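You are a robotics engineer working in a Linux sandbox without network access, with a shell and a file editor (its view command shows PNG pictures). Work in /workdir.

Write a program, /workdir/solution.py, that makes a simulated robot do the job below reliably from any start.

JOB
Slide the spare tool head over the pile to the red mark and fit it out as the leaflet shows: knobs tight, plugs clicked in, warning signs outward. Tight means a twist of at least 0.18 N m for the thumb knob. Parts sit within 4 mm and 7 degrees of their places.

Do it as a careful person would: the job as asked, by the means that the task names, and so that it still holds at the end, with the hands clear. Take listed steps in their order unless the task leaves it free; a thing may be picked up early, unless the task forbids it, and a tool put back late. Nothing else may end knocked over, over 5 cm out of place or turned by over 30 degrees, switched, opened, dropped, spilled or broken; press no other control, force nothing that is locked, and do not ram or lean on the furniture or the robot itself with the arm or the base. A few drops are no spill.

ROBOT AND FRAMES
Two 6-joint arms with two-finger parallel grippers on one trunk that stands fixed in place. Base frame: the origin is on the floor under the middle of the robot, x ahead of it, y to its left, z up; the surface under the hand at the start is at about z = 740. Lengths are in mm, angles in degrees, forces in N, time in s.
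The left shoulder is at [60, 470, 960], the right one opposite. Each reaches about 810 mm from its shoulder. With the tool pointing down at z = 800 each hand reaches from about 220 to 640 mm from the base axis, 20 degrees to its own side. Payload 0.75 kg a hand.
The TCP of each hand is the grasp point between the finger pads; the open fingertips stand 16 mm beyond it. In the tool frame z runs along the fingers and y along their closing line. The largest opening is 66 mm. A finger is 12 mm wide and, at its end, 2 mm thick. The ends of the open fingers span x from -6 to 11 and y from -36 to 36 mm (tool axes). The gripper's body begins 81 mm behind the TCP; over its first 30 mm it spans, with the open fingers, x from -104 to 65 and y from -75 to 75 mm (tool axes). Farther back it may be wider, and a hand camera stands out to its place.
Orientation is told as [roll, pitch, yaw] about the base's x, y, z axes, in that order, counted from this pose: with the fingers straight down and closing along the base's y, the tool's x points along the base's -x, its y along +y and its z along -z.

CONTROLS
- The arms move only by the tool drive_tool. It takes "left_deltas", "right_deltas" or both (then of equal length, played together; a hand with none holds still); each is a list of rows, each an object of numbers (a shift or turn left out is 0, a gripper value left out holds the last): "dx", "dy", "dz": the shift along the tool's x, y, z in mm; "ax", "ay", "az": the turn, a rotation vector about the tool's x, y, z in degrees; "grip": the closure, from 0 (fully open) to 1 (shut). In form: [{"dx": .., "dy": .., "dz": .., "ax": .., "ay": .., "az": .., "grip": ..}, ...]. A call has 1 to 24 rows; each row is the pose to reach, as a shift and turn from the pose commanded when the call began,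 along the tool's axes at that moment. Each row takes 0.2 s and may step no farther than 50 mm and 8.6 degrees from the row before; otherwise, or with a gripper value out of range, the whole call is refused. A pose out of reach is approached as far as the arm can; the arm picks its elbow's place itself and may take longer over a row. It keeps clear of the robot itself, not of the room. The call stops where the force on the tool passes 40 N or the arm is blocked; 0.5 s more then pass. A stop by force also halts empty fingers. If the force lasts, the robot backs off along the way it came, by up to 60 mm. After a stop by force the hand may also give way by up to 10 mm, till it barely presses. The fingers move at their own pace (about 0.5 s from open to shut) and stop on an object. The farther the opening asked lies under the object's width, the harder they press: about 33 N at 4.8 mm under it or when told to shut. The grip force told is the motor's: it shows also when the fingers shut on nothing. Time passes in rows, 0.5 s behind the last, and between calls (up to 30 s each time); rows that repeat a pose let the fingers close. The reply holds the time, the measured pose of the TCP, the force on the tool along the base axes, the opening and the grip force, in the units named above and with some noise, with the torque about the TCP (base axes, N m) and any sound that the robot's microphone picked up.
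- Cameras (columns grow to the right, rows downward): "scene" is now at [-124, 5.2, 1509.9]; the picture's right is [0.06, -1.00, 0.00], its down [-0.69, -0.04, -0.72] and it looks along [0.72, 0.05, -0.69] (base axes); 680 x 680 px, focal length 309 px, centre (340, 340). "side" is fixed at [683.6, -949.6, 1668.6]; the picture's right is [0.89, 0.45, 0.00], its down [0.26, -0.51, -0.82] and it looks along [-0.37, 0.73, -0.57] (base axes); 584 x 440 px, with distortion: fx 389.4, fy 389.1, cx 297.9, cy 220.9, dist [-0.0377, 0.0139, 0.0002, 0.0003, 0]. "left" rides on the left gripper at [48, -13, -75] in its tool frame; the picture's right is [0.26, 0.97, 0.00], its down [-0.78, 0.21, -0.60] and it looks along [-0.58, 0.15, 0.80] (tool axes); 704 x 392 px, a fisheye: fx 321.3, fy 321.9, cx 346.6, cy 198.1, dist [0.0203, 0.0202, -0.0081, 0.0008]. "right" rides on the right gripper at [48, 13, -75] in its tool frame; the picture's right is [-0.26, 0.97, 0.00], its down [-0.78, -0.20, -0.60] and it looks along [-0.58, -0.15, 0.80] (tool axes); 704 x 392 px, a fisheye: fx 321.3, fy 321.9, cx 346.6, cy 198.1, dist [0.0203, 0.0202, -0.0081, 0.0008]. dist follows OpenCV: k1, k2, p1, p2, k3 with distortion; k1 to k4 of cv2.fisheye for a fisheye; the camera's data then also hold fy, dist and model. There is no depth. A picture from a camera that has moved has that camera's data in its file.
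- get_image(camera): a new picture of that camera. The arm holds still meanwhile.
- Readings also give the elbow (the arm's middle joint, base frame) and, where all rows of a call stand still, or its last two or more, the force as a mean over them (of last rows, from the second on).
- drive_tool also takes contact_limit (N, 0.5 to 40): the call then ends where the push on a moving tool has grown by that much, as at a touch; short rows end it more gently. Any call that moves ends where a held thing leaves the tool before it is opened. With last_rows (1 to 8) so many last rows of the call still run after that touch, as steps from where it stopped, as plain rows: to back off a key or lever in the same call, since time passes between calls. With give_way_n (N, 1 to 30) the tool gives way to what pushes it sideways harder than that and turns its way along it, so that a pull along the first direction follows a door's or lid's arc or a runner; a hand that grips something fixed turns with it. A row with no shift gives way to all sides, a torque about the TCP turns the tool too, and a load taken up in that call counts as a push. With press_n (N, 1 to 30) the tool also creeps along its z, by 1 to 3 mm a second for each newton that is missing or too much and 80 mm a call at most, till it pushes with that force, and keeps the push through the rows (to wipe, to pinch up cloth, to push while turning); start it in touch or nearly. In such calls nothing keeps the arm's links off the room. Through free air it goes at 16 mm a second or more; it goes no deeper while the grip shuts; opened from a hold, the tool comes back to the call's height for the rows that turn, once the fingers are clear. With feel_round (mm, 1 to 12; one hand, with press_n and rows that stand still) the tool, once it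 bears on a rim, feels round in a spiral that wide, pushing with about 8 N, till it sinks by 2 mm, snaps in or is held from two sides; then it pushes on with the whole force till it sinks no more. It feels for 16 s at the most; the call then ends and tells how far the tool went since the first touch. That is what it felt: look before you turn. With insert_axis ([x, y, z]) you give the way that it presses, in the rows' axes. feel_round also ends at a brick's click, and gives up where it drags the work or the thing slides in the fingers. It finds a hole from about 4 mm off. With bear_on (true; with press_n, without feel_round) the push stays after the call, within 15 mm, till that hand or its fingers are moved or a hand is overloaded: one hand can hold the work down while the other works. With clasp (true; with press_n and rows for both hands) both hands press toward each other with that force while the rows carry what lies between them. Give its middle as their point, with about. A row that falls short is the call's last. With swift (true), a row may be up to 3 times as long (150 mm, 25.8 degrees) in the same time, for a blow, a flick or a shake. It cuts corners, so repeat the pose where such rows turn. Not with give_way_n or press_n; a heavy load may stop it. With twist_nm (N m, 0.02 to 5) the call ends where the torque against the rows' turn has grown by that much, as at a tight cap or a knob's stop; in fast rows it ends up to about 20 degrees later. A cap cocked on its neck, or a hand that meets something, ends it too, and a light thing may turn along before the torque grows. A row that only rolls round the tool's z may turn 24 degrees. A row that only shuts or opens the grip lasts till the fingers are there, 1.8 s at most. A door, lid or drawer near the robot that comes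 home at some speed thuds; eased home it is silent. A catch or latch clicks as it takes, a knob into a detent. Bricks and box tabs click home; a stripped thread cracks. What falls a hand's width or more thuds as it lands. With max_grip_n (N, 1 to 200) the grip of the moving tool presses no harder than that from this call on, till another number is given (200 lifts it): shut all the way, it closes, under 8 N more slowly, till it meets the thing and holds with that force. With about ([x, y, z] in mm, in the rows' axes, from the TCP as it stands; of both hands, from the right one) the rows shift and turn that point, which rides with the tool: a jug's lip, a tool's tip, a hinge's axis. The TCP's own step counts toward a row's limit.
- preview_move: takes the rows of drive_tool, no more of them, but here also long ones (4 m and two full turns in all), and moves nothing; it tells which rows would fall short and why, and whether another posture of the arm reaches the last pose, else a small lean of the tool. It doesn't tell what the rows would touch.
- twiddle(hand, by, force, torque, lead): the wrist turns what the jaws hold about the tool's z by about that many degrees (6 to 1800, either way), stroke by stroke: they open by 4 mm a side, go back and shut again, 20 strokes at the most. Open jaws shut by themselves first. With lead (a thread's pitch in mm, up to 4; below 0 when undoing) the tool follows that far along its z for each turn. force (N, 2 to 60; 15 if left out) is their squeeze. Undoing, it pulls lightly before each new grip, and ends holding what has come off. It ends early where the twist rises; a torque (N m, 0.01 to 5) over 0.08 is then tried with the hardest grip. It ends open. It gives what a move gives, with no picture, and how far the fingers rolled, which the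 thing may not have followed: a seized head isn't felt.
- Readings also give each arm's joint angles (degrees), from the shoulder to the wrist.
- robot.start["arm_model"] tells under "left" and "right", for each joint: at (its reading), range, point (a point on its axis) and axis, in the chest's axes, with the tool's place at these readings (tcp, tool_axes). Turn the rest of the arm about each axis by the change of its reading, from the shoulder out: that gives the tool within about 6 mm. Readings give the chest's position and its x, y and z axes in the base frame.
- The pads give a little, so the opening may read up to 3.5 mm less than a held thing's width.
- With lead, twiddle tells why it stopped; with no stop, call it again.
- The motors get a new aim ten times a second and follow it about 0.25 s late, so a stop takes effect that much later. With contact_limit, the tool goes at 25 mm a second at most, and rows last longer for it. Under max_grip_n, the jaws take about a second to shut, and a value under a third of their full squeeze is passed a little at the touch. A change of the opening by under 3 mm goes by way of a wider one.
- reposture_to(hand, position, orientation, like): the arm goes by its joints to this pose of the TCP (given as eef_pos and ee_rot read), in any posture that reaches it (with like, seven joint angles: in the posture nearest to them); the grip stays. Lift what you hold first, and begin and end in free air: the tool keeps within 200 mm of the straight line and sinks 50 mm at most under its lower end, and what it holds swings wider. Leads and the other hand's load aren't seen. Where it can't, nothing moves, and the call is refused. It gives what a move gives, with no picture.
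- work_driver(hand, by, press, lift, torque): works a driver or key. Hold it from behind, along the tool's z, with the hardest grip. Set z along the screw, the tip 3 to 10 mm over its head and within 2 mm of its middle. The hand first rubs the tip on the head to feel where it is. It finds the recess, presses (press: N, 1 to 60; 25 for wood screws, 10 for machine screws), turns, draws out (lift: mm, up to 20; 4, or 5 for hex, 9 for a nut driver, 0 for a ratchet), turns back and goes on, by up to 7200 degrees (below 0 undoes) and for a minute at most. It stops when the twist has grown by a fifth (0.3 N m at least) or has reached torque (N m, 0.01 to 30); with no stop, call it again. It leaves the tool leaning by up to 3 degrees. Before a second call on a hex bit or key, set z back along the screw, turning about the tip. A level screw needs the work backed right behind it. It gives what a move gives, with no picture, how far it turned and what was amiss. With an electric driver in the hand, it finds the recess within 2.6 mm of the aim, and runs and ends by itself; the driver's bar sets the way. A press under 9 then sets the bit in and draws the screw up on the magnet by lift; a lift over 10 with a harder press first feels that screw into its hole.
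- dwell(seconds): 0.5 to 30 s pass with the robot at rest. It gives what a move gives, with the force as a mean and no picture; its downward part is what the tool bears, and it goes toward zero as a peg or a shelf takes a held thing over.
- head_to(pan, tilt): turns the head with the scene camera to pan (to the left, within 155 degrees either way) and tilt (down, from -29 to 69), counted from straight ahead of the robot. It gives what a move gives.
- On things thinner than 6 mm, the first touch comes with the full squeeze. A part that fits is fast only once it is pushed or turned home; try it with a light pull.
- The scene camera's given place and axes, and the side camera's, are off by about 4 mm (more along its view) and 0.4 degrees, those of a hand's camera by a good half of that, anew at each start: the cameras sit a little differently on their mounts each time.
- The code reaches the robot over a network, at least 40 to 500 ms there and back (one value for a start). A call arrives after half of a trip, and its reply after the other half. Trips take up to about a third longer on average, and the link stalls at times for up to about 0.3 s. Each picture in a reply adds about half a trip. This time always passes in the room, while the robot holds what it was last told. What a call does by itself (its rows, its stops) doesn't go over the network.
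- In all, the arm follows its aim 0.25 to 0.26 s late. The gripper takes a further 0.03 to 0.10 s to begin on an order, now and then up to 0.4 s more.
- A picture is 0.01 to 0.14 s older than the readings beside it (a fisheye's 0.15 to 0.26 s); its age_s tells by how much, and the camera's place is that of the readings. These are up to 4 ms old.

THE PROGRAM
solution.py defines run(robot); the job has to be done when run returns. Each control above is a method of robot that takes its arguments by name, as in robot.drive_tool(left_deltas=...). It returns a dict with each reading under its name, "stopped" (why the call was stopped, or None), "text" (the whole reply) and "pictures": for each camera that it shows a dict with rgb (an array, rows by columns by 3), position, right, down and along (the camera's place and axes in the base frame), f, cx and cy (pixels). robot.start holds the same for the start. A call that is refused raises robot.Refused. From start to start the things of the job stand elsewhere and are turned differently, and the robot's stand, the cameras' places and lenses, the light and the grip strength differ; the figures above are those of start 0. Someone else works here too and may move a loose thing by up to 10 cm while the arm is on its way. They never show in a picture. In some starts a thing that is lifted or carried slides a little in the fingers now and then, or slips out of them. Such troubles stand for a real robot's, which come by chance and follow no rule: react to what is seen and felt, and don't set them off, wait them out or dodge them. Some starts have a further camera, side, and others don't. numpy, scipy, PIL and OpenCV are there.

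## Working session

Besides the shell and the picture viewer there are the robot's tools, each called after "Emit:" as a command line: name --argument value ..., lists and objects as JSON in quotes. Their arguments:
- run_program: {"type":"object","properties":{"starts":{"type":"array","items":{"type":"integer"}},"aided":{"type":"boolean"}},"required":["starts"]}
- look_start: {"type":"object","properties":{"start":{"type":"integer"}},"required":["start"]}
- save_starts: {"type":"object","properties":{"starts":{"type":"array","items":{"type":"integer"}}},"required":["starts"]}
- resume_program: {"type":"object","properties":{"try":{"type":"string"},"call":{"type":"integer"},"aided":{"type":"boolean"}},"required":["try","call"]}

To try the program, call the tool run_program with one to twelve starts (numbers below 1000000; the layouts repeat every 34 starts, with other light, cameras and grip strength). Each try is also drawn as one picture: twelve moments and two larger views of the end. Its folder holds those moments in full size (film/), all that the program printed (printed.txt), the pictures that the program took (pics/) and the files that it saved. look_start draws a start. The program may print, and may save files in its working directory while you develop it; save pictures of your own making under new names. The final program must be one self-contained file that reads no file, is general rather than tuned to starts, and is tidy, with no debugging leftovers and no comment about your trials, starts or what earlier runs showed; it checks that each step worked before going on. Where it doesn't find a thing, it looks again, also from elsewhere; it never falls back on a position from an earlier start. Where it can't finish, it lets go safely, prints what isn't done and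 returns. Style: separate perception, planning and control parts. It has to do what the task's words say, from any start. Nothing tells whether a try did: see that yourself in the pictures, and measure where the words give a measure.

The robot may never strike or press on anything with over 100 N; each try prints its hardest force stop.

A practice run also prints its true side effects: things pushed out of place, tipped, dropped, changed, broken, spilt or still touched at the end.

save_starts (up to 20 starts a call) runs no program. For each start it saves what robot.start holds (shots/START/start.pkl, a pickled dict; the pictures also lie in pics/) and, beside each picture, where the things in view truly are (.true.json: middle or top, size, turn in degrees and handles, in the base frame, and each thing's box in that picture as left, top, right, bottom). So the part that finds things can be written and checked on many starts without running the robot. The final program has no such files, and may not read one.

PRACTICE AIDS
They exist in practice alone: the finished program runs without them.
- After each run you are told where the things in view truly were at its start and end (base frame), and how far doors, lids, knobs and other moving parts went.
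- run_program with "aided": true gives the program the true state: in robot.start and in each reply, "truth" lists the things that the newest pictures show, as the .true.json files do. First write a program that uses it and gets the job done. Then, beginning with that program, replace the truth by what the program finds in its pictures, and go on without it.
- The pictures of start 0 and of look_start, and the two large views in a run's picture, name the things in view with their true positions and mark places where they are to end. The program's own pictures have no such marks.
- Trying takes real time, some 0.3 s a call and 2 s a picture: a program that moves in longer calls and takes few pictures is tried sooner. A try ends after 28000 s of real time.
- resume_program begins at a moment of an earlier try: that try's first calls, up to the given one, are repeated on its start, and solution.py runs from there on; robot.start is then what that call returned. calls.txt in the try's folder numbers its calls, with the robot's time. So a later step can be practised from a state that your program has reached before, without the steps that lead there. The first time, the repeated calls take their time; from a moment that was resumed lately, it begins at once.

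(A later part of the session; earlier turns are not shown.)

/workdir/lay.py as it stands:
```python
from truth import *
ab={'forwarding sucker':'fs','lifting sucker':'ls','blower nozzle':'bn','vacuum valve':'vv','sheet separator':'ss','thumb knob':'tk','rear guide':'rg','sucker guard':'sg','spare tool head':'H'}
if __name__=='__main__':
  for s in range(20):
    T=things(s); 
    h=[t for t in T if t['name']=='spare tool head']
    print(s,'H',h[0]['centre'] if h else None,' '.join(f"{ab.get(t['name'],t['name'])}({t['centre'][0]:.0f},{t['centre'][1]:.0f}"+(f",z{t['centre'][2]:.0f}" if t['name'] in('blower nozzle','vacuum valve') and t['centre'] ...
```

```bash
cd /workdir; ls runs | tail -20; wc -l src/*; df -h /workdir | tail -1; cat runs/046_start10/log.txt | cut -c1-220 | grep -nE "touched|bite|grip|>>>" | head -120
```

```text
043_start12
043_start4
043_start7
044_start0
044_start11
044_start12
044_start4
044_start7
045_start10
045_start12
045_start13
045_start15
045_start18
045_start5
046_start10
046_start12
046_start13
046_start15
046_start18
046_start5
    19 src/00_head.py
   252 src/10_geometry.py
    76 src/15_linkage.py
    61 src/20_models.py
    72 src/22_fixture.py
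   170 src/24_parts.py
   102 src/30_bench.py
   232 src/40_camera.py
   137 src/42_calibration.py
    89 src/44_parts_seen.py
   201 src/46_search.py
   510 src/50_planning.py
   123 src/52_sweeping.py
   209 src/60_arm.py
   428 src/70_hand.py
   303 src/80_job.py
  2984 total
/dev/vda        252G   11G   71G  13% /
13:   grip right 2.9 33.3 [-9.0, 0.4, 2.0]
20:   grip left 46.8 31.0 [-11.4, 9.7, -0.6]
28:   grip left 46.8 31.3 [2.3, -2.7, 0.1]
30:   bite [2.8 3.6]
36:>>> T the sucker guard was missed by the fingers
43:   touched -1.9 [2.0, -3.1, 13.1]
45:   grip left 46.8 33.0 [-2.1, 3.8, 13.9]
47:   bite [4.4 4.4]
54:   touched -1.8 [4.5, -5.9, 11.0]
56:   grip left 46.8 30.6 [4.1, -2.7, 16.9]
58:   bite [2.4 2.4]
64:>>> T the sucker guard was missed by the fingers
71:   touched -1.5 [-0.3, -3.6, 12.4]
73:   grip left 46.8 32.7 [0.5, -0.4, 16.5]
75:   bite [4.2 4.2]
81:   grip left 46.8 30.3 [-0.7, 1.6, 0.3]
83:   bite [2.9 2.1]
89:   grip left 46.8 30.1 [-1.3, 1.1, 0.0]
91:   bite [3.0 2.2]
97:   touched -1.4 [6.0, -5.9, 15.0]
99:   grip left 46.8 33.4 [4.0, -7.7, 12.6]
101:   bite [3.4 4.3]
108:   touched -1.4 [7.5, -10.2, 15.2]
110:   grip left 46.8 33.5 [3.7, -4.5, 12.0]
112:   bite [3.3 4.4]
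118:   grip right 3.4 13.4 [-4.1, -3.6, 0.6]
147:>>> Trying again: the sucker guard did not go home.
156:   grip left 46.8 30.7 [-6.2, 6.3, 0.8]
164:   grip left 46.8 31.0 [-2.8, 4.0, 4.1]
166:   bite [1.8 2.4]
172:   grip right 3.4 12.2 [0.4, 1.2, -0.7]
182:>>> Not done: 2 x sheet separator not fitted; 2 x thumb knob not fitted; 2 x lifting sucker not fitted; 2 x forwarding sucker not fitted; 1 x vacuum valve not fitted; 2 x blower nozzle not fitted; 2 x rear guide not fitt
```

```bash
cd /workdir; cat e1.py; echo ------; cat e6.py; echo -----; cat e3.py
```

```text
# experiment harness (dev only)
import os,pickle,sys,time,traceback
sys.path.insert(0,'/workdir')
from lay import ab
np.set_printoptions(suppress=True,precision=2,linewidth=170)
N=[0]; _log=open('log.txt','w')
def log(*a): print(*a,file=_log,flush=True)
def f2(x): return '['+' '.join(f'{v:.1f}' for v in np.ravel(x))+']'
def snd(r): return [l[:200] for l in r['text'].split('\n') if l and not l.startswith(('left_','right_','time_s','chest','head pan','stops so far','left joints','right joints'))]
def save(v,tag,**extra):
    os.makedirs('cap',exist_ok=True); N[0]+=1
    pickle.dump(dict(rgb=v.rgb,focal=v.focal,centre=v.centre,warp=v.warp,pose=v.pose,mount=v.mount,width=v.width,head=JOB[0].bench.head[1,3],**extra),open(f'cap/{N[0]:03d}_{tag}.pkl','wb')); return N[0]
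def wrap_(owner,name,after=None,before=None):
    f=getattr(owner,name) if not isinstance(owner,dict) else owner[name]
    def g(*a,**k):
        if before: before(*a,**k)
        r=f(*a,**k)
        if after: after(r,*a,**k)
        return r
    if isinstance(owner,dict): owner[name]=g
    else: setattr(owner,name,g)
G=globals(); JOB=[None]; T0=time.time(); _print=print
def print(*a,**k):
    if 'file' not in k: log('>>>',*a)
    _print(*a,**k)
def now(): return max(h.reading['time_s'] for h in JOB[0].hands.values())
def _held(r,v,kind,hold,screens):
    h,f=r; p=pose(apply(inverse(hold),PINCH)); n=save(v,'held',kind=kind.name,where=v.tool@h)
    log(f'   [{n}] held',f2(twist_between(hold@p,h@p)),round(f.support,2),f.count,'cam',v.fit and round(v.fit.support,2),'w',v.width)
wrap_(G,'fit_held',_held)
def _stand(r,v,part,screens,*x,**k):
    w,f=r; n=save(v,'pre',kind=part.kind.name,where=w); log(f'   [{n}] pre',f2(twist_between(part.pose,w)),round(f.support,2),f.count,'cam',v.fit and (round(v.fit.support,2),v.fit.count))
wrap_(G,'fit_standing',_stand)
def _drive(r,a,*x,**k):
    s=snd(a.reading)
    if s: log('   !',a.side,a.reading['time_s'],s)
wrap_(Arm,'drive',_drive)
wrap_(Hand,'shift_tip',lambda r,a,place,off,*x,**k: log('   tip to',f2(off),f2(a.tip_miss(place)),a.read('wrist_force')))
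wrap_(Hand,'settle_tip',lambda r,a,place,off,*x,**k: log('   settle',f2(off),f2(a.tip_miss(place)-off)))
def _seated(r,v,part,screens):
    w,f=r; n=save(v,'seated',kind=part.kind.name,where=w); log(f'   [{n}] seated',ab[part.kind.name],f2(twist_between(part.pose,w)),'z',round(w[2,3],1),round(f.support,2),f.count,'cam',v.fit and round(v.fit.support,2))
wrap_(G,'fit_seated',_seated)
wrap_(Bench,'move_head',lambda r,b,d:log('   HEAD moved',round(d,1),'to',round(b.head[1,3],1)))
wrap_(Arm,'press',lambda r,a,F,*x:norm(F) and log('   press',F[2],a.read('wrist_force'),f2(a.tool[:3,3])))
wrap_(Arm,'travel',lambda r,a,T,force=0*UP,**k:norm(force) and log('    twist',round(a.twist,2),a.read('wrist_force'),a.width,a.read('finger_force')))
wrap_(Job,'__init__',lambda r,j,robot:JOB.__setitem__(0,j))
wrap_(Job,'locate',lambda r,j:log('located',j.busy.side,now(),f2(j.bench.base[:3,3])))
wrap_(Job,'calibrate',lambda V,j,h:log('cal',h.side,[v.fit and round(v.fit.support,2) for v in V],f2(h.calibration.errors[:6])))
wrap_(Survey,'add',lambda r,s,v:save(v,'sv',fit=v.fit and v.fit.support))
wrap_(Job,'search',lambda r,j,s,w:log('== searched',len(s.views),N[0],now(),' '.join(ab[p.kind.name]+f2(p.pose[:3,3].round()).replace('.0','')+'L'*int(p.pose[2,2]<.9) for p in j.bench.parts if p.seat is None),'missing',[ab[k.name] for k in KINDS if j.bench.missing(k)]))
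def _offered(r,v,part,screens,*x):
    w,f=r; n=save(v,'offer',kind=part.kind.name,where=w); log(f'   [{n}] offered',f2(twist_between(part.pose@pose(GUARD.middle),w@pose(GUARD.middle))),round(f.support,2),f.count)
wrap_(G,'fit_offered',_offered)
wrap_(Hand,'_grip',lambda r,a,*x:log('   grip',a.side,a.width,a.read('finger_force'),a.read('wrist_force')))
def _st(s): return 'held' if s.tool is None else f"{angle_between(s.tool[:3,2],-UP):.0f}/{heading(-s.tool[:2,0]):.0f}"
SEAT=[0,1]
wrap_(Job,'deliver',before=lambda j,part,seat,ts:SEAT.__setitem__(slice(0,2),[seat,len(ts)]))
wrap_(Job,'fetch',before=lambda j,part,g,ts,sw:SEAT.__setitem__(slice(0,2),['F',len(ts)]))
wrap_(Job,'handling',before=lambda j,part,t:log('==',ab[part.kind.name],SEAT[0],t.side,SEAT[1],'g',t.grasp,_st(t.take),_st(t.put),'cost',round(t.cost,1),'t',now()))
wrap_(Arm,'set_opening',lambda r,a,w,sq=None:sq and sq<200 and log('   squeeze',sq,a.width))
def _sweep(hand,plan):
    log('== sweep 0',hand.side,'1 t',now()); tr=hand.travel
    def travel(T,pace=45,**k):
        if pace!=3: return tr(T,pace=pace,**k)
        for i in range(0,len(T),2):
            ok=tr(T[i:i+2],pace=pace,**k); v=hand.picture(); n=save(v,'sweep',kind=GUARD.name,where=hand.part.pose)
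            log(f'   [{n}] sweep',f2(twist_between(T[i:i+2][-1],hand.tool)),f2(hand.part.middle),'low',round(apply(hand.part.pose,GUARD.skin)[:,2].min(),1),hand.read('wrist_force'))
        return ok
    hand.travel=travel
    try: _sw(hand,plan)
    finally: del hand.travel
_sw=Hand.sweep; Hand.sweep=_sweep
wrap_(Hand,'tighten',before=lambda a,k,st:log('== tighten',st.side,st.lean,st.sweep,'t',now()))
wrap_(Hand,'slide',before=lambda a,st:log('== slide',a.side,_st(st),'t',now()))
wrap_(Hand,'square',before=lambda a,p,st:log('== square 0',a.side,'1',_st(st),'t',now()))
TR={}
def _truth(v,a):
    T=a.robot.last.get('truth') or []
    h=[t for t in T if t['name']=='spare tool head']
    for t in T:
        if 'centre' not in t or t['name']=='spare tool head': continue
        c=np.array(t['centre'],float); old=TR.setdefault(t['name'],[])
        if not any(norm(c-o)<4 for o in old):
            near=any(H.part and norm(apply(H.bench.base,c)-H.part.middle)<25 for H in JOB[0].hands.values())
            if not near and now()>150: log('   TRUTH',t['name'],apply(a.bench.base,c).round(),t.get('tilt'))
            old.append(c)
wrap_(Arm,'picture',_truth)
class Spy:
    def __init__(s,r): s._r=r; s.last={}
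    def __getattr__(s,n): return getattr(s._r,n)
    def get_image(s,**k): s.last=s._r.get_image(**k); return s.last
_run=run
def run(robot):
    try: _run(Spy(robot))
    except Exception: log(traceback.format_exc())
    log('real time',round(time.time()-T0),'robot',now(),'MB',__import__('resource').getrusage(0).ru_maxrss//1024,'cpu',round(time.process_time()))
------
START=int(os.getcwd().split('start')[1]); RNG=np.random.default_rng(START)
wrap_(Arm,'touch_down',lambda r,a,f:log('   touched',round(a._lowest(a.tool),1),a.read('wrist_force')))
def _bite(r,h,part,t):
    if part.kind is GUARD and t.grasp>=148: log('   bite',f2(apply(inverse(h.hold),[(2.5,23.8,FINGERTIP),(2.5,-23.8,FINGERTIP)])[:,0]))
wrap_(Hand,'take',_bite)
def lay(j,part,ok):
    D=Delivery(j.planners,part); spots=[s for s in free_spots(j.bench,part,True) if ok(s)]; RNG.shuffle(spots); best=None
    for s in spots[:25]:
        t=(Transfer if not(part.kind.topples and part.upright) else D.transfer)(D.start,stations(j.planners,part,s,LIFT))
        if best is None or t.cost<best.cost-1.5: best=t
    j.relay(part,best)
def _work6(j):
    if START in (12,): return _work(j)
    j.locate(); j.survey(); j.slide_head(1.5)
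    if START in (10,13):
        for i in range(10):
            try:
                j.put_away(); lay(j,j.bench.loose(GUARD)[0],lambda s:True)
            except Trouble as t:
                print('T',t)
                if isinstance(t,Lost): j.search_again([t.part])
        j.fit_all(GUARD)
    else:
        for p,k in zip(j.bench.loose(SEPARATOR),{15:(3,1),18:(4,2),5:(3,4)}[START]):
            try: lay(j,p,lambda s:norm(s[2,:3]-SEPARATOR.rests[k][2,:3])<.05)
            except Trouble as t: print('T',t); j.put_away()
            j.search_again([p])
        j.fit_all(SEPARATOR)
Job.work=_work6
-----
def _work(j):
    j.locate(); j.survey(); j.slide_head(1.5)
    hard=[p for p in j.bench.parts if in_lane(p) and Delivery(j.planners,p).plan(0)[1]==np.inf and Delivery(j.planners,p).plan(len(p.kind.seats)-1)[1]==np.inf]
    log('hard',[ab[p.kind.name] for p in hard])
    k=hard[0].kind if hard else SEPARATOR
    if hard:
        k.seats=k.seats; keep=[p for p in j.bench.loose(k) if p is not hard[0]]
        for p,n in zip(keep,[0]): p.seat=1-int(hard[0].middle[1]>0); p.fast=True
    j.fit_all(k)
    j.fit_all(GUARD)
Job.work=_work
```

```bash
cd /workdir; cat src/70_hand.py
```

```text
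# =============================================================================
# Control: a hand that looks, takes, carries and fits parts
# =============================================================================

SEEN = 0.35                 # the least share of a part's edges that a picture has to bear out
BITING, TIGHT = 0.2, 0.29   # N m that the wrist reads, its own friction included, as a knob seats and once it is tight
SEARCH = [0 * UP] * 2 + [radius * rot_z(angle)[:, 0] for radius, count in ((1.0, 6), (2.0, 9))
                         for angle in np.arange(count) * 360 / count]


class Lost(Trouble):
    """A part is not where it was believed."""

    def __init__(self, part, how):
        super().__init__(f"the {part.kind.name} {how}")
        self.part = part


class Hand(Arm):
    """An arm with its camera and planner, and the part that it holds.

    A place is given as a function that tells its pose, since seats ride with the head.
    """

    def __init__(self, robot, side, bench):
        super().__init__(robot, side)
        self.bench, self.planner = bench, Planner(side, self.calibration, bench)
        self.part, self.hold = None, None       # the held part and its pose in the tool's frame
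        self.grasp, self.held_width = 0, 0.0

    # -- looking and moving about ------------------------------------------------

    def look(self):
        """Take a picture, and learn from the fixture in it where the hand and the head truly are."""
        self._follow()
        view, bench = self.picture(), self.bench
        start, doubt = view.pose, self.calibration.doubt(self.joints)
        view.fit = fit_camera(view, bench.fixture(), bench.part_things(), doubt)
        shift = head_shift(view, bench.head, bench.things()[1:])
        if shift:
            bench.move_head(shift)
            view.pose = start
            view.fit = fit_camera(view, bench.fixture(), bench.part_things(), doubt)
        if view.fit:
            self.calibration.learn(self.joints, view.pose, view.fit.covariance)
            self.drift = view.pose @ inverse(self.calibration.camera(self.joints))
        return view

    def _follow(self):
        if self.part:
            self.part.pose = self.tool @ self.hold

    def drive(self, aims, **options):
        done = super().drive(aims, **options)
        self._follow()
        if self.part and self.width < self.held_width - min(3.0, 0.6 * self.held_width):
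            part, self.part = self.part, None
            raise Lost(part, f"slipped out of the {self.side} hand")
        return done

    @property
    def shape(self):
        return hand_at(self.side, self.tool, self.width)

    def go(self, goal, obstacles=()):
        """Travel to a pose by a clear way."""
        if self.adrift:
            self.anchor(self.tool)
        load = apply(self.hold, self.part.kind.skin) if self.part else None
        route = self.planner.route(self.tool, goal, self.width, [*self.bench.things(self.part), *obstacles], load)
        if norm(goal[:3, 3] - self.tool[:3, 3]) > 60:
            self.drift = np.eye(4)
        if not self.travel(route, pace=25 if self.part else 45):
            raise Trouble(f"the {self.side} hand was stopped on its way")

    @property
    def rest(self):
        return self.bench.base @ pose((330, self.outward * 500, 1060), leaning(self.outward * 5, 10))

    def park(self, obstacles=()):
        if norm(self.tool[:3, 3] - self.rest[:3, 3]) > 40:
            self.go(self.rest, obstacles)

    def back_off(self, stance, fence=False):
        """Let go without strain, and draw the open hand away.

        fence: the fingers first open just a little, so that a part cannot topple as it comes to rest.
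        """
        self.press(0 * UP, 2)
        self.part = None
        if fence:
            self.set_opening(min(self.width + 5.5, stance.opening))
        self.set_opening(stance.opening)
        self.line(shifted(self.tool, stance.way_out))

    # -- the head ------------------------------------------------------------------

    def slide(self, stance):
        """Take the head's red handle and move it along its rails to the mark."""
        self.set_opening(stance.opening)
        self.go(stance.outside)
        self.look()
        handle = apply(stance.tool, PINCH)
        handle[1] = apply(self.bench.head, HANDLE)[1]
        self.line(shifted(stance.tool, handle - apply(stance.tool, PINCH)))
        self.settle(handle, PINCH, vec(1, 1, 3))
        self.set_opening(0, 20)
        start = apply(self.tool, PINCH)
        self.settle(start + (0, self.bench.head_miss, 0), PINCH, vec(3, 0.4, 3))
        self.bench.move_head((apply(self.tool, PINCH) - start)[1])
        self.back_off(stance)
        self.look()

    # -- taking ----------------------------------------------------------------------

    def take(self, part, transfer):
        """Pinch the part and lift it."""
        stance = transfer.take
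        self.set_opening(stance.opening)
        self.go(stance.outside)
        grasp = inverse(part.pose) @ stance.tool
        self._sight(part, 3.0)
        self.line(part.pose @ grasp)
        try:
            self._sight(part, 1.5)
            self.settle(apply(part.pose @ grasp, PINCH), PINCH, vec(0.7, 0.7, 1.2))
            flat = self._lowest(stance.tool) < 1.0
            if flat:        # it is pinched with the fingertips bearing lightly on the table
                self.glide(-(self._lowest(self.tool) + 2.0) * UP, pace=2.5)
                self.touch_down(9)
            low, depth = self.tool, self.bench.depth(part.kind, part.pose)
            before = self._grip(part, transfer, 0 if flat else 3 + max(0.0, depth))
            if not self._rise(low[2, 3] + max(LIFT, depth + 18)):
                self.line(low)
                raise Lost(part, "is stuck")
        except Trouble:
            self.back_off(stance)
            raise
        turned = norm(twist_between(before, self.hold)[3:]) > 5
        self.watch_hold(*[before, blend(before, self.hold, 0.5)] * turned)

    def take_over(self, giver, transfer):
        """Pinch the part that the other hand holds out. That one then lets go, and goes to its rest."""
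        part, stance = giver.part, transfer.take
        grasp = part.kind.grasps[transfer.grasp]
        bite = FINGERTIP - apply(inverse(grasp), part.kind.sites[transfer.grasp])[2]
        grasp = grasp @ pose(max(0.0, 4.5 - bite) * UP)
        self.set_opening(stance.opening)
        self.go(stance.outside, giver.shape)
        try:
            for back, doubt in ((35, 5.0), (12, 2.0), (0, 1.5)):
                self.line(part.pose @ grasp @ pose(-back * UP))
                where, fit = fit_offered(self.picture(), part, giver.shape, doubt)
                if fit.support < SEEN:
                    raise Trouble(f"the {self.side} hand does not make out the {part.kind.name} held out to it")
                part.pose = where
            across = self.tool[:3, 1]       # the shutting fingers may push it into the other hand, but not out of it
            self.settle(apply(part.pose @ grasp, PINCH) - across * (across @ giver.tool[:3, 2]), PINCH, vec(1, 1, 1))
            self._grip(part, transfer)
        except Trouble:
            self.back_off(stance)
            self.park(giver.shape)
            raise
        giver.part = None
        if self.adrift:
            giver.command, giver.adrift = giver.read_tool, True
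        giver.back_off(transfer.offer.put)
        giver.park(self.shape)
        self.watch_hold()

    def _lowest(self, tool):
        return apply(tool, finger_skins(self.width))[:, 2].min()

    def _grip(self, part, transfer, rise=0.0):
        """Shut the fingers on a part, and return its pose in the tool's frame as it was before.

        A part that is askew to them is first raised by rise, to turn to the pads.
        """
        before = inverse(self.tool) @ part.pose
        width, widest = part.kind.widths[transfer.grasp], transfer.take.width + 4
        self.set_opening(0, 5)
        if rise and width + 0.6 < self.width < widest:
            self.glide(rise * UP)
            for squeeze in (8, 12, 18):
                self.set_opening(0, squeeze)
        self.set_opening(0, 200)
        if not max(1.0, width - 4) < self.width < widest:
            raise Lost(part, "was missed by the fingers")
        self.part, self.hold = part, centred(before, part.kind, transfer.grasp)
        self.grasp, self.held_width = transfer.grasp, min(self.width, width - 1)
        return before

    def _rise(self, height):
        """Lift the hand, making up for the sag under its load. False if it is held down."""
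        self.glide((height - self.tool[2, 3]) * UP)
        if self.tool[2, 3] < height - 8:
            self.glide(min(15.0, height - self.tool[2, 3]) * UP)
        return self.tool[2, 3] > height - 14

    def _sight(self, part, doubt):
        """See where the part is now, unless something hides it from here."""
        where, fit = fit_standing(self.look(), part, self.bench.things(part), doubt)
        if fit.count >= 15:
            if fit.support < SEEN:
                raise Lost(part, "is not where it was")
            part.pose = where

    def watch_hold(self, *guesses):
        """See how the part lies between the fingers."""
        view, things = self.look(), self.bench.things(self.part)
        hold, fit = max((fit_held(view, self.part.kind, guess, things) for guess in (self.hold, *guesses)),
                        key=lambda pair: pair[1].support)
        if fit.support > SEEN:
            self.hold = hold
        self._follow()

    # -- putting ---------------------------------------------------------------------

    def bring(self, place, tool, height):
        """Carry the part till it hangs straight, at a height over its place. False if it will not."""
        kind = self.part.kind
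        for _ in range(5):
            goal = shifted(holding(kind, place(), self.hold, tool), height * UP)
            miss = twist_between(self.tool, goal)
            if (angle_between(goal[:3, 2], tool[:3, 2]) > 25 or self.planner.strain(goal, 1.1) == np.inf
                    or min(self.planner.room(goal, self.width, self.bench.things(self.part))) < 1):
                return False
            if norm(miss[:3]) > 30:
                self.go(goal)
            elif norm(miss[3:]) > 1.2:
                self.line(goal)
            else:
                return True
            self.watch_hold()
        return norm(miss[3:]) < 2.5

    def tip_miss(self, place):
        """Where the held part's tip is, from where it is to end."""
        tip = self.part.kind.tip
        return apply(self.tool @ self.hold, tip) - apply(place(), tip)

    def shift_tip(self, place, offset, pace=5):
        self.glide(offset - self.tip_miss(place), apply(self.hold, self.part.kind.tip), pace)

    def settle_tip(self, place, offset, slack=0.35):
        tip = self.part.kind.tip
        self.settle(apply(place(), tip) + offset, apply(self.hold, tip), vec(slack, slack, 1.2))

    def stand(self, spot, stance):
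        """Stand or lay the part on the table, as straight as its hold allows."""
        part = self.part
        if not self.bring(lambda: spot, stance.tool, 12):
            self.go(shifted(stance.tool, 20 * UP))
            self.watch_hold()
        for height in (4.5, 1.7):
            lowest = min(apply(part.pose, part.kind.skin)[:, 2].min(), self._lowest(self.tool) + 1.0)
            self.settle(apply(self.tool, PINCH) + (height - lowest) * UP, PINCH, vec(3, 3, 0.8))
        self.back_off(stance, fence=True)
        if spot[2, 2] > 0.9:
            part.pose = pose(part.pose[:3, 3] * (1, 1, 0), aligning(part.pose[:3, 2], UP) @ part.pose[:3, :3])
        else:
            part.pose = self.bench.settled(part.kind, part.pose, 0)

    def hold_out(self, place):
        """Bring the part to a pose in the air, for the other hand."""
        self.go(place @ inverse(self.hold))
        self.watch_hold()

    def raise_clear(self):
        """Raise the held part clear of the head."""
        self.line(shifted(self.tool, np.clip(PLATE_TOP + 25 - self.part.pose[2, 3], 15, 90) * UP))
        self.watch_hold()

    def _enter(self, place, stance):
        """Set the part's tip into its hole, or onto its stud. Returns the offset that did it.

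        The hold is judged beforehand, where the tip does not merge with the hole's wall.
        """
        kind = self.part.kind
        depth = min(5.0, kind.entry - kind.short + 1)

        def before():
            return shifted(place() @ kind.slant, kind.lead_in)

        for attempt, aside in enumerate(SEARCH):
            if attempt:
                self.shift_tip(place, kind.high * UP + kind.lead_in + aside)
                self.watch_hold()
            if not self.bring(before, stance.tool, kind.high):
                raise Trouble(f"the {kind.name} has slid too far in the fingers")
            over = (kind.entry + 3) * UP + aside
            self.settle_tip(place, over)
            self.look()
            self.settle_tip(place, over)
            self.shift_tip(place, (kind.entry - depth) * UP + aside, pace=2.5)
            self.watch_hold()
            if self.tip_miss(place)[2] < kind.entry - depth / 2:
                return self.tip_miss(place) * (1, 1, 0)
            self.shift_tip(place, over + UP)
        raise Trouble(f"the {kind.name} did not go in")

    def fit(self, seat, stance):
        """Put the held part into one of its seats on the head, and let it go."""
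        part, kind = self.part, self.part.kind

        def place():
            return self.bench.seat(kind, seat)

        try:
            self._insert(place, stance)
        except Lost:
            if norm((part.pose - place())[:2, 3]) > 6:      # else it may have slid into its seat
                self.back_off(stance)
                raise
        self.back_off(stance)
        part.pose, part.seat, part.fast = shifted(place(), THREAD * UP * (kind is KNOB)), seat, self.clicked

    def _insert(self, place, stance):
        kind = self.part.kind
        for _ in range(3):
            self.clicked = False
            aside = self._enter(place, stance)
            if self._push_home(place, aside):
                return
            self.shift_tip(place, kind.high * UP + aside)
            self.watch_hold()
        raise Trouble(f"the {kind.name} did not go home")

    def _push_home(self, place, aside):
        """Lower the part that has entered. True once it has clicked in, or is deep enough to be let go.

        Fingers that are nearly level would slide off a plug as they press. It is let go, to be taken anew.
        """
        kind = self.part.kind
        while self.tip_miss(place)[2] > kind.short + 1.5 and not self.clicked:
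            height = self.tip_miss(place)[2]
            self.shift_tip(place, max(kind.short, height - 15) * UP + aside)
            if self.tip_miss(place)[2] > height - 1:
                break
        if not kind.clicks:
            return self.tip_miss(place)[2] < kind.short + 4
        if angle_between(self.tool[:3, 2], -UP) > 62:
            return self.tip_miss(place)[2] < kind.entry / 2
        for force in (6, 12, 18, 24):
            if not self.clicked:
                self.press(-force * UP)
        return self.clicked

    def square(self, separator, stance):
        """Push a separator's web flat against the plate's edge, which turns it straight."""
        self.set_opening(2)
        self.go(stance.outside)
        self.look()
        self.line(stance.tool)
        self.settle(apply(stance.tool, PINCH), PINCH, vec(2, 1, 1.5))
        x, _, z = apply(inverse(separator.pose) @ self.tool, finger_skins(self.width)).T
        self.glide(vec(WEB_FLUSH - x[z < SEPARATOR.height].max(), 0, 0), pace=2.5)
        self.press(vec(3, 0, 0))
        self.line(stance.tool)
        self.line(stance.outside)

    def sweep(self, plan):
        """Draw the held guard along the lane behind the frame."""
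        for _ in range(2):
            way_in, way_out, cost = plan.path(self.hold)
            if cost == np.inf:
                raise Trouble("the sucker guard has slid too far in the fingers")
            self.go(way_in[0])
            self.watch_hold()
        self.travel(way_in, pace=12)
        self.look()
        self.travel(way_out, pace=3)

    # -- tightening ------------------------------------------------------------------

    def tighten(self, knob, stroke):
        """Turn a knob down its stud, stroke by stroke, till it takes the twist."""
        planned, middle = knob.pose[:3, 3].copy(), len(stroke.tools) // 2

        def path():
            return pose(knob.pose[:3, 3] - planned) @ stroke.tools

        self.set_opening(stroke.OPENING)
        self.go(shifted(path()[middle], 25 * UP))
        self.look()
        self.line(path()[middle])
        try:
            self.travel(path()[middle::-1], swift=True)
            for _ in range(3 + int(3000 / stroke.sweep)):
                self._sight_knob(knob)
                knob.fast = self._stroke(knob, path(), stroke)
                self.set_opening(stroke.OPENING)
                if knob.fast:
                    return
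                self.travel(path()[::-1], swift=True)
            raise Trouble("a thumb knob did not come tight")
        finally:
            self.set_opening(stroke.OPENING)
            self.line(shifted(self.tool, 30 * UP))

    def _sight_knob(self, knob):
        where, fit = fit_seated(self.look(), knob, self.bench.things(knob))
        height = where[2, 3] - self.bench.seat(KNOB, knob.seat)[2, 3]
        if fit.support > SEEN and -1.5 < height < THREAD + 3:
            knob.pose[2, 3] = where[2, 3]

    def _stroke(self, knob, tools, stroke):
        """Grip the knob and turn it along the poses. True once the twist is that of a tight knob."""
        axis = PINCH * (0, 0, 1)
        self.settle(apply(tools[0], axis), axis, vec(0.6, 0.6, 1.2))
        self.set_opening(0, 200)
        if abs(self.width - KNOB.widths[0]) > 4.5:
            raise Lost(knob, "is not on its stud")
        room = max(0.0, knob.pose[2, 3] - self.bench.seat(KNOB, knob.seat)[2, 3])
        sinks = np.minimum(np.arange(len(tools)) * stroke.STEP / 360 * KNOB_PITCH, room)
        knob.pose[2, 3] -= sinks[-1]
        helix = [shifted(tool, -sink * UP) for tool, sink in zip(tools, sinks)]
        twists, done = [], 1
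        while done < len(helix):
            count = 1 if twists else 3 if room - sinks[done] < 1.3 else 16
            self.travel(helix[done:done + count], force=-2 * UP)
            done += count
            twists = twists + [self.twist] if self.twist > BITING and room < 3.5 else []
            if len(twists) > 1 and np.mean(twists[-2:]) > TIGHT + 0.06 or len(twists) > 3 and np.mean(twists) > TIGHT:
                return True
        return False
```

```bash
cd /workdir; cat src/80_job.py
```

```text
# =============================================================================
# Control: the job
# =============================================================================

class Job:
    """Goes through the leaflet's steps with both hands, one hand at a time."""

    # For a hand's calibration: a point of the head (y outward), azimuth aside, lean and distance.
    GAZES = [((0, 0, 100), 0, 5, 260), ((-20, 90, 100), 35, 0, 220), ((0, -40, 100), -35, 20, 200),
             ((-20, 60, 100), -40, -10, 240), ((10, 0, 100), 40, 25, 170), ((-30, 40, 100), 0, -5, 170)]

    def __init__(self, robot):
        self.bench = Bench(np.eye(4))
        self.hands = {side: Hand(robot, side, self.bench) for side in SIDES}
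        self.planners = [hand.planner for hand in self.hands.values()]
        self.busy = None            # the hand that is away from its rest
        self.unsure = []            # the parts that have to be looked for anew
        self.lookouts, self.cells = {}, None

    def use(self, side):
        hand = self.hands[side]
        if self.busy not in (None, hand):
            self.busy.park()
        self.busy = hand
        return hand

    # -- finding things --------------------------------------------------------------

    def locate(self):
        """Find the fixture; from then on all poses are in its frame."""
        for hand in self.hands.values():
            hand.anchor(hand.rest)
        for yaw, side in itertools.product((0, -15, 15), self.hands):
            hand = self.hands[side]
            for y, azimuth in ((250, -35), (150, -35), (300, -10), (150, 0), (50, -30)):
                hand.calibration.start_from(np.eye(4))
                hand.travel([pose((380, hand.outward * y, 1040), leaning(hand.outward * azimuth, 0))])
                if find_fixture(hand.picture(), hand.calibration, hand.joints, yaw):
                    self.bench.base, self.busy = hand.calibration.stand, hand
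                    return
            hand.calibration.start_from(np.eye(4))
            hand.travel([hand.rest])
        raise Trouble("the spare tool head was not found")

    def calibrate(self, hand):
        """Look at the head from several sides, to learn the arm's errors. Returns the views."""
        views, calibration = [], hand.calibration
        for target, aside, lean, distance in self.GAZES:
            for more in (0, 10, 20):
                tool = hand.planner.gaze(vec(*target) * (1, hand.outward, 1), aside * hand.outward,
                                         lean + more, distance)
                if hand.planner.can_hover(tool):
                    hand.go(tool)
                    views.append(hand.look())
                    hand.drift = np.eye(4)
                    break
        if sum(view.fit is not None for view in views) < 3:
            raise Trouble(f"the {hand.side} camera did not make out the head")
        calibration.seen_mount = calibration.mount
        for _ in range(2):
            for view in views:
                view.mount = calibration.seen_mount
            changes = [twist_between(calibration.mount, fit_mount(view)[0]) for view in views]
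            calibration.seen_mount = nudged(calibration.mount, np.median(changes, 0), calibration.mount[:3, 3])
        self.bench.base = calibration.stand
        self.lookouts[hand.side] = Lookouts(hand.planner, views[-1], self.cells)
        return views

    def overlook(self, side, wishes):
        """Take the view that shows most of the wished cells, and lessen the wishes by it."""
        lookouts = self.lookouts[side]
        number, _ = lookouts.best(wishes)
        hand = self.use(side)
        hand.set_opening(OPENING)
        hand.go(lookouts.tools[number])
        lookouts.used(number)
        wishes *= 1 - 0.6 * lookouts.shown[number]
        return hand.look()

    def survey(self):
        """Calibrate each hand, overlook the table with it, and find the leaflet and all parts."""
        cells = self.bench.ground(25).reshape(-1, 3) + 20 * UP
        self.cells = cells[(apply(inverse(self.bench.base), cells)[:, 0] < 810)
                           & (LEAFLET.distance(cells - (220, -80, 0)) > 0)]
        survey, wishes = Survey(self.bench), np.ones(len(self.cells), np.float32)
        for side in sorted(SIDES, key=lambda side: side != self.busy.side):
            if self.hands[side] is not self.busy:
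                self.hands[side].calibration.start_from(self.bench.base)
            for view in self.calibrate(self.use(side)):
                survey.add(view)
            for _ in range(7):
                survey.add(self.overlook(side, wishes))
        leaflet = survey.leaflet()
        if leaflet is not None:
            self.bench.leaflet = LEAFLET, leaflet
        self.search(survey, wishes)

    def search(self, survey, wishes):
        """Find the parts that are missing, or turn out to be, with more and more views."""
        bench = self.bench
        for effort in range(7):
            bench.parts = [part for part in bench.parts if part.seat is not None or not survey.lacks(part.thing)]
            for lying, kind in itertools.product((False, True) if effort else (False,), KINDS[::-1]):
                if survey.views and bench.missing(kind):
                    least = Survey.SURE - 0.025 * effort if lying else Survey.LIKELY
                    known = bench.things() + [bench.leaflet]
                    found = survey.find(kind, bench.missing(kind), known, lying, least, in_shade=effort > 1)
                    bench.parts += [Part(kind, where) for where in found]
            if not any(map(bench.missing, KINDS)):
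                return
            merits = {side: self.lookouts[side].best(wishes)[1] for side in SIDES}
            merits[self.busy.side] *= 1.3
            for _ in range(3):
                survey.add(self.overlook(max(merits, key=merits.get), wishes))

    def search_again(self, parts):
        """Forget where some parts were, and look for them, first of all near the first."""
        self.bench.parts = [part for part in self.bench.parts if part not in parts]
        for lookouts in self.lookouts.values():
            lookouts.forget()
        self.search(Survey(self.bench, parts), np.float32(0.02 + closeness(self.cells, parts[0].middle, 90)))
        for found, part in itertools.product(self.bench.parts, parts):
            if found.kind is part.kind and norm(found.middle - part.middle) < 8:
                found.mishaps = part.mishaps

    # -- checking --------------------------------------------------------------------

    def gazes(self, target):
        """Views of a point of the head from the front, with the nearer hand."""
        side = min(SIDES, key=lambda side: norm(self.hands[side].calibration.shoulder - target))
        hand = self.use(side)
        hand.set_opening(OPENING)
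        ahead = heading(target - hand.calibration.shoulder)
        for aside, lean in ((-ahead, 25), (0, 15), (-ahead / 2, 35), (-1.5 * ahead, 15)):
            tool = hand.planner.gaze(target, aside, lean, 190)
            if hand.planner.can_hover(tool):
                hand.go(tool)
                yield hand.look()

    def check(self, part, hand=None):
        """See that a part sits in its seat, and return its twist from there.

        A hand that is there already looks first. A part that sits badly counts as loose again.
        """
        tip, seen = pose(part.kind.tip), (SEEN, None)
        for view in itertools.chain([hand.look()] if hand else [], self.gazes(part.middle)):
            where, fit = fit_seated(view, part, self.bench.things(part))
            if fit.support > SEEN and fit.count > 40:
                miss = twist_between(part.pose @ tip, where @ tip)
                if norm(miss[:3]) < 2.8 and norm(miss[3:5]) < 6 and part.fast >= part.kind.clicks:
                    return miss
                seen = max(seen, (fit.support, where), key=lambda pair: pair[0])
        if seen[1] is None:
            raise Lost(part, "is not in its seat")
        part.pose, part.seat, part.fast = seen[1], None, False
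        raise Trouble(f"the {part.kind.name} sits badly")

    def square(self, separator, skew):
        for _ in range(3):
            transfer = plan_squaring(self.planners, separator)
            if abs(skew) < 2.5 or transfer.cost == np.inf:
                return
            hand = self.use(transfer.side)
            hand.square(separator, transfer.take)
            skew = self.check(separator, hand)[5]

    # -- the steps -------------------------------------------------------------------

    def slide_head(self, slack):
        for _ in range(4):
            if abs(self.bench.head_miss) <= slack:
                return
            transfer = plan_slide(self.planners, self.bench.head_miss)
            if transfer.cost == np.inf:
                break
            self.use(transfer.side).slide(transfer.take)
        raise Trouble("the head does not stand at the mark")

    @contextlib.contextmanager
    def handling(self, part, transfer):
        """The hand that has taken the part, from where it was or from the other. Trouble counts against its grasp."""
        hand = self.hands[transfer.side]
        try:
            if transfer.offer:
                with self.handling(part, transfer.offer) as giver:
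                    giver.hold_out(transfer.offer.place)
                    try:
                        hand.take_over(giver, transfer)
                    finally:
                        self.busy = giver if giver.part else hand
            elif not hand.part:
                self.use(hand.side).take(part, transfer)
            yield hand
        except Trouble:
            part.mishaps[hand.side][transfer.grasp] += 1
            raise

    def put_away(self):
        """Put on the table what the busy hand holds, if anything."""
        hand, part = self.busy, self.busy.part
        if part:
            hand.raise_clear()
            transfer = plan_rest(self.planners, hand.side, part, hand.grasp)
            if transfer is None:
                raise Trouble(f"there is no room to put the {part.kind.name} down")
            self.relay(part, transfer)

    def relay(self, part, transfer):
        with self.handling(part, transfer) as hand:
            hand.stand(transfer.place, transfer.put)

    def deliver(self, part, seat, transfers):
        """Make the first of the transfers: onto the table, or else into the seat."""
        if len(transfers) > 1:
            return self.relay(part, transfers[0])
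        with self.handling(part, transfers[0]) as hand:
            hand.fit(seat, transfers[0].put)
            miss = self.check(part, hand)
            if part.kind is SEPARATOR:
                self.square(part, miss[5])

    def fetch(self, part, guard, transfers, sweep):
        """Do the next thing toward sweeping a part out from behind the frame with the guard."""
        ahead = ahead_in_lane(self.bench, part, sweep.side)
        for other in ahead:
            transfer = Delivery(self.planners, other).aside()
            if transfer.cost < np.inf:
                return self.relay(other, transfer)
        if len(transfers) > 1:
            return self.relay(guard, transfers[0])
        with self.handling(guard, transfers[0]) as hand:
            hand.sweep(sweep)
            self.unsure += [part, *ahead]
            part.pose = shifted(part.pose, (0, (guard.middle - part.middle)[1] + 30 * hand.outward, 0))

    def advance(self, kind):
        """Do the next thing for the parts of a kind. False when there is nothing more to be done."""
        self.put_away()
        if self.unsure:
            parts, self.unsure = self.unsure, []
            self.search_again(parts)
        slack = [part for part in self.bench.parts if part.kind is KNOB and part.seat is not None and not part.fast]
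        if slack:
            stroke = plan_stroke(self.planners, slack[0])
            if stroke.cost < np.inf:
                self.use(stroke.side).tighten(slack[0], stroke)
            return stroke.cost < np.inf
        self.slide_head(2.5)
        if plan := plan_step(self.planners, kind):
            self.deliver(*plan)
            return True
        for part in self.bench.loose(kind):
            if plan := plan_sweep(self.planners, part):
                self.fetch(part, *plan)
                return True
        return False

    def fit_all(self, kind):
        for _ in range(26):
            try:
                if not self.advance(kind):
                    return
            except Trouble as trouble:
                print(f"Trying again: {trouble}.")
                self.unsure += [trouble.part] if isinstance(trouble, Lost) else []

    def undone(self, kinds=KINDS):
        """What is still to be done, in words."""
        left = [f"{len(self.bench.free_seats(kind))} x {kind.name} not fitted"
                for kind in kinds if self.bench.free_seats(kind)]
        return left + [f"a {part.kind.name} is not fast" for part in self.bench.parts
                       if part.kind in kinds and part.seat is not None and not part.fast
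                       and (part.kind is KNOB or part.kind.clicks)]

    def work(self):
        self.locate()
        self.survey()
        self.slide_head(1.5)
        for step in STEPS:
            for kind in step:
                self.fit_all(kind)
            if self.undone(step):
                break
        self.slide_head(1.8)

    def withdraw(self):
        """Put down what is still held, and draw the hand clear of the work."""
        if self.busy:
            self.put_away()
            self.busy.park()


def run(robot):
    job = Job(robot)
    for stage in (job.work, job.withdraw):
        try:
            stage()
        except (Trouble, robot.Refused) as trouble:
            print(f"Stopped: {trouble}.")
    undone = ["the head is not at the mark"] * bool(abs(job.bench.head_miss) > 3) + job.undone()
    print("Not done: " + "; ".join(undone) + "." if undone else "The head stands at the mark and is fitted out.")
```

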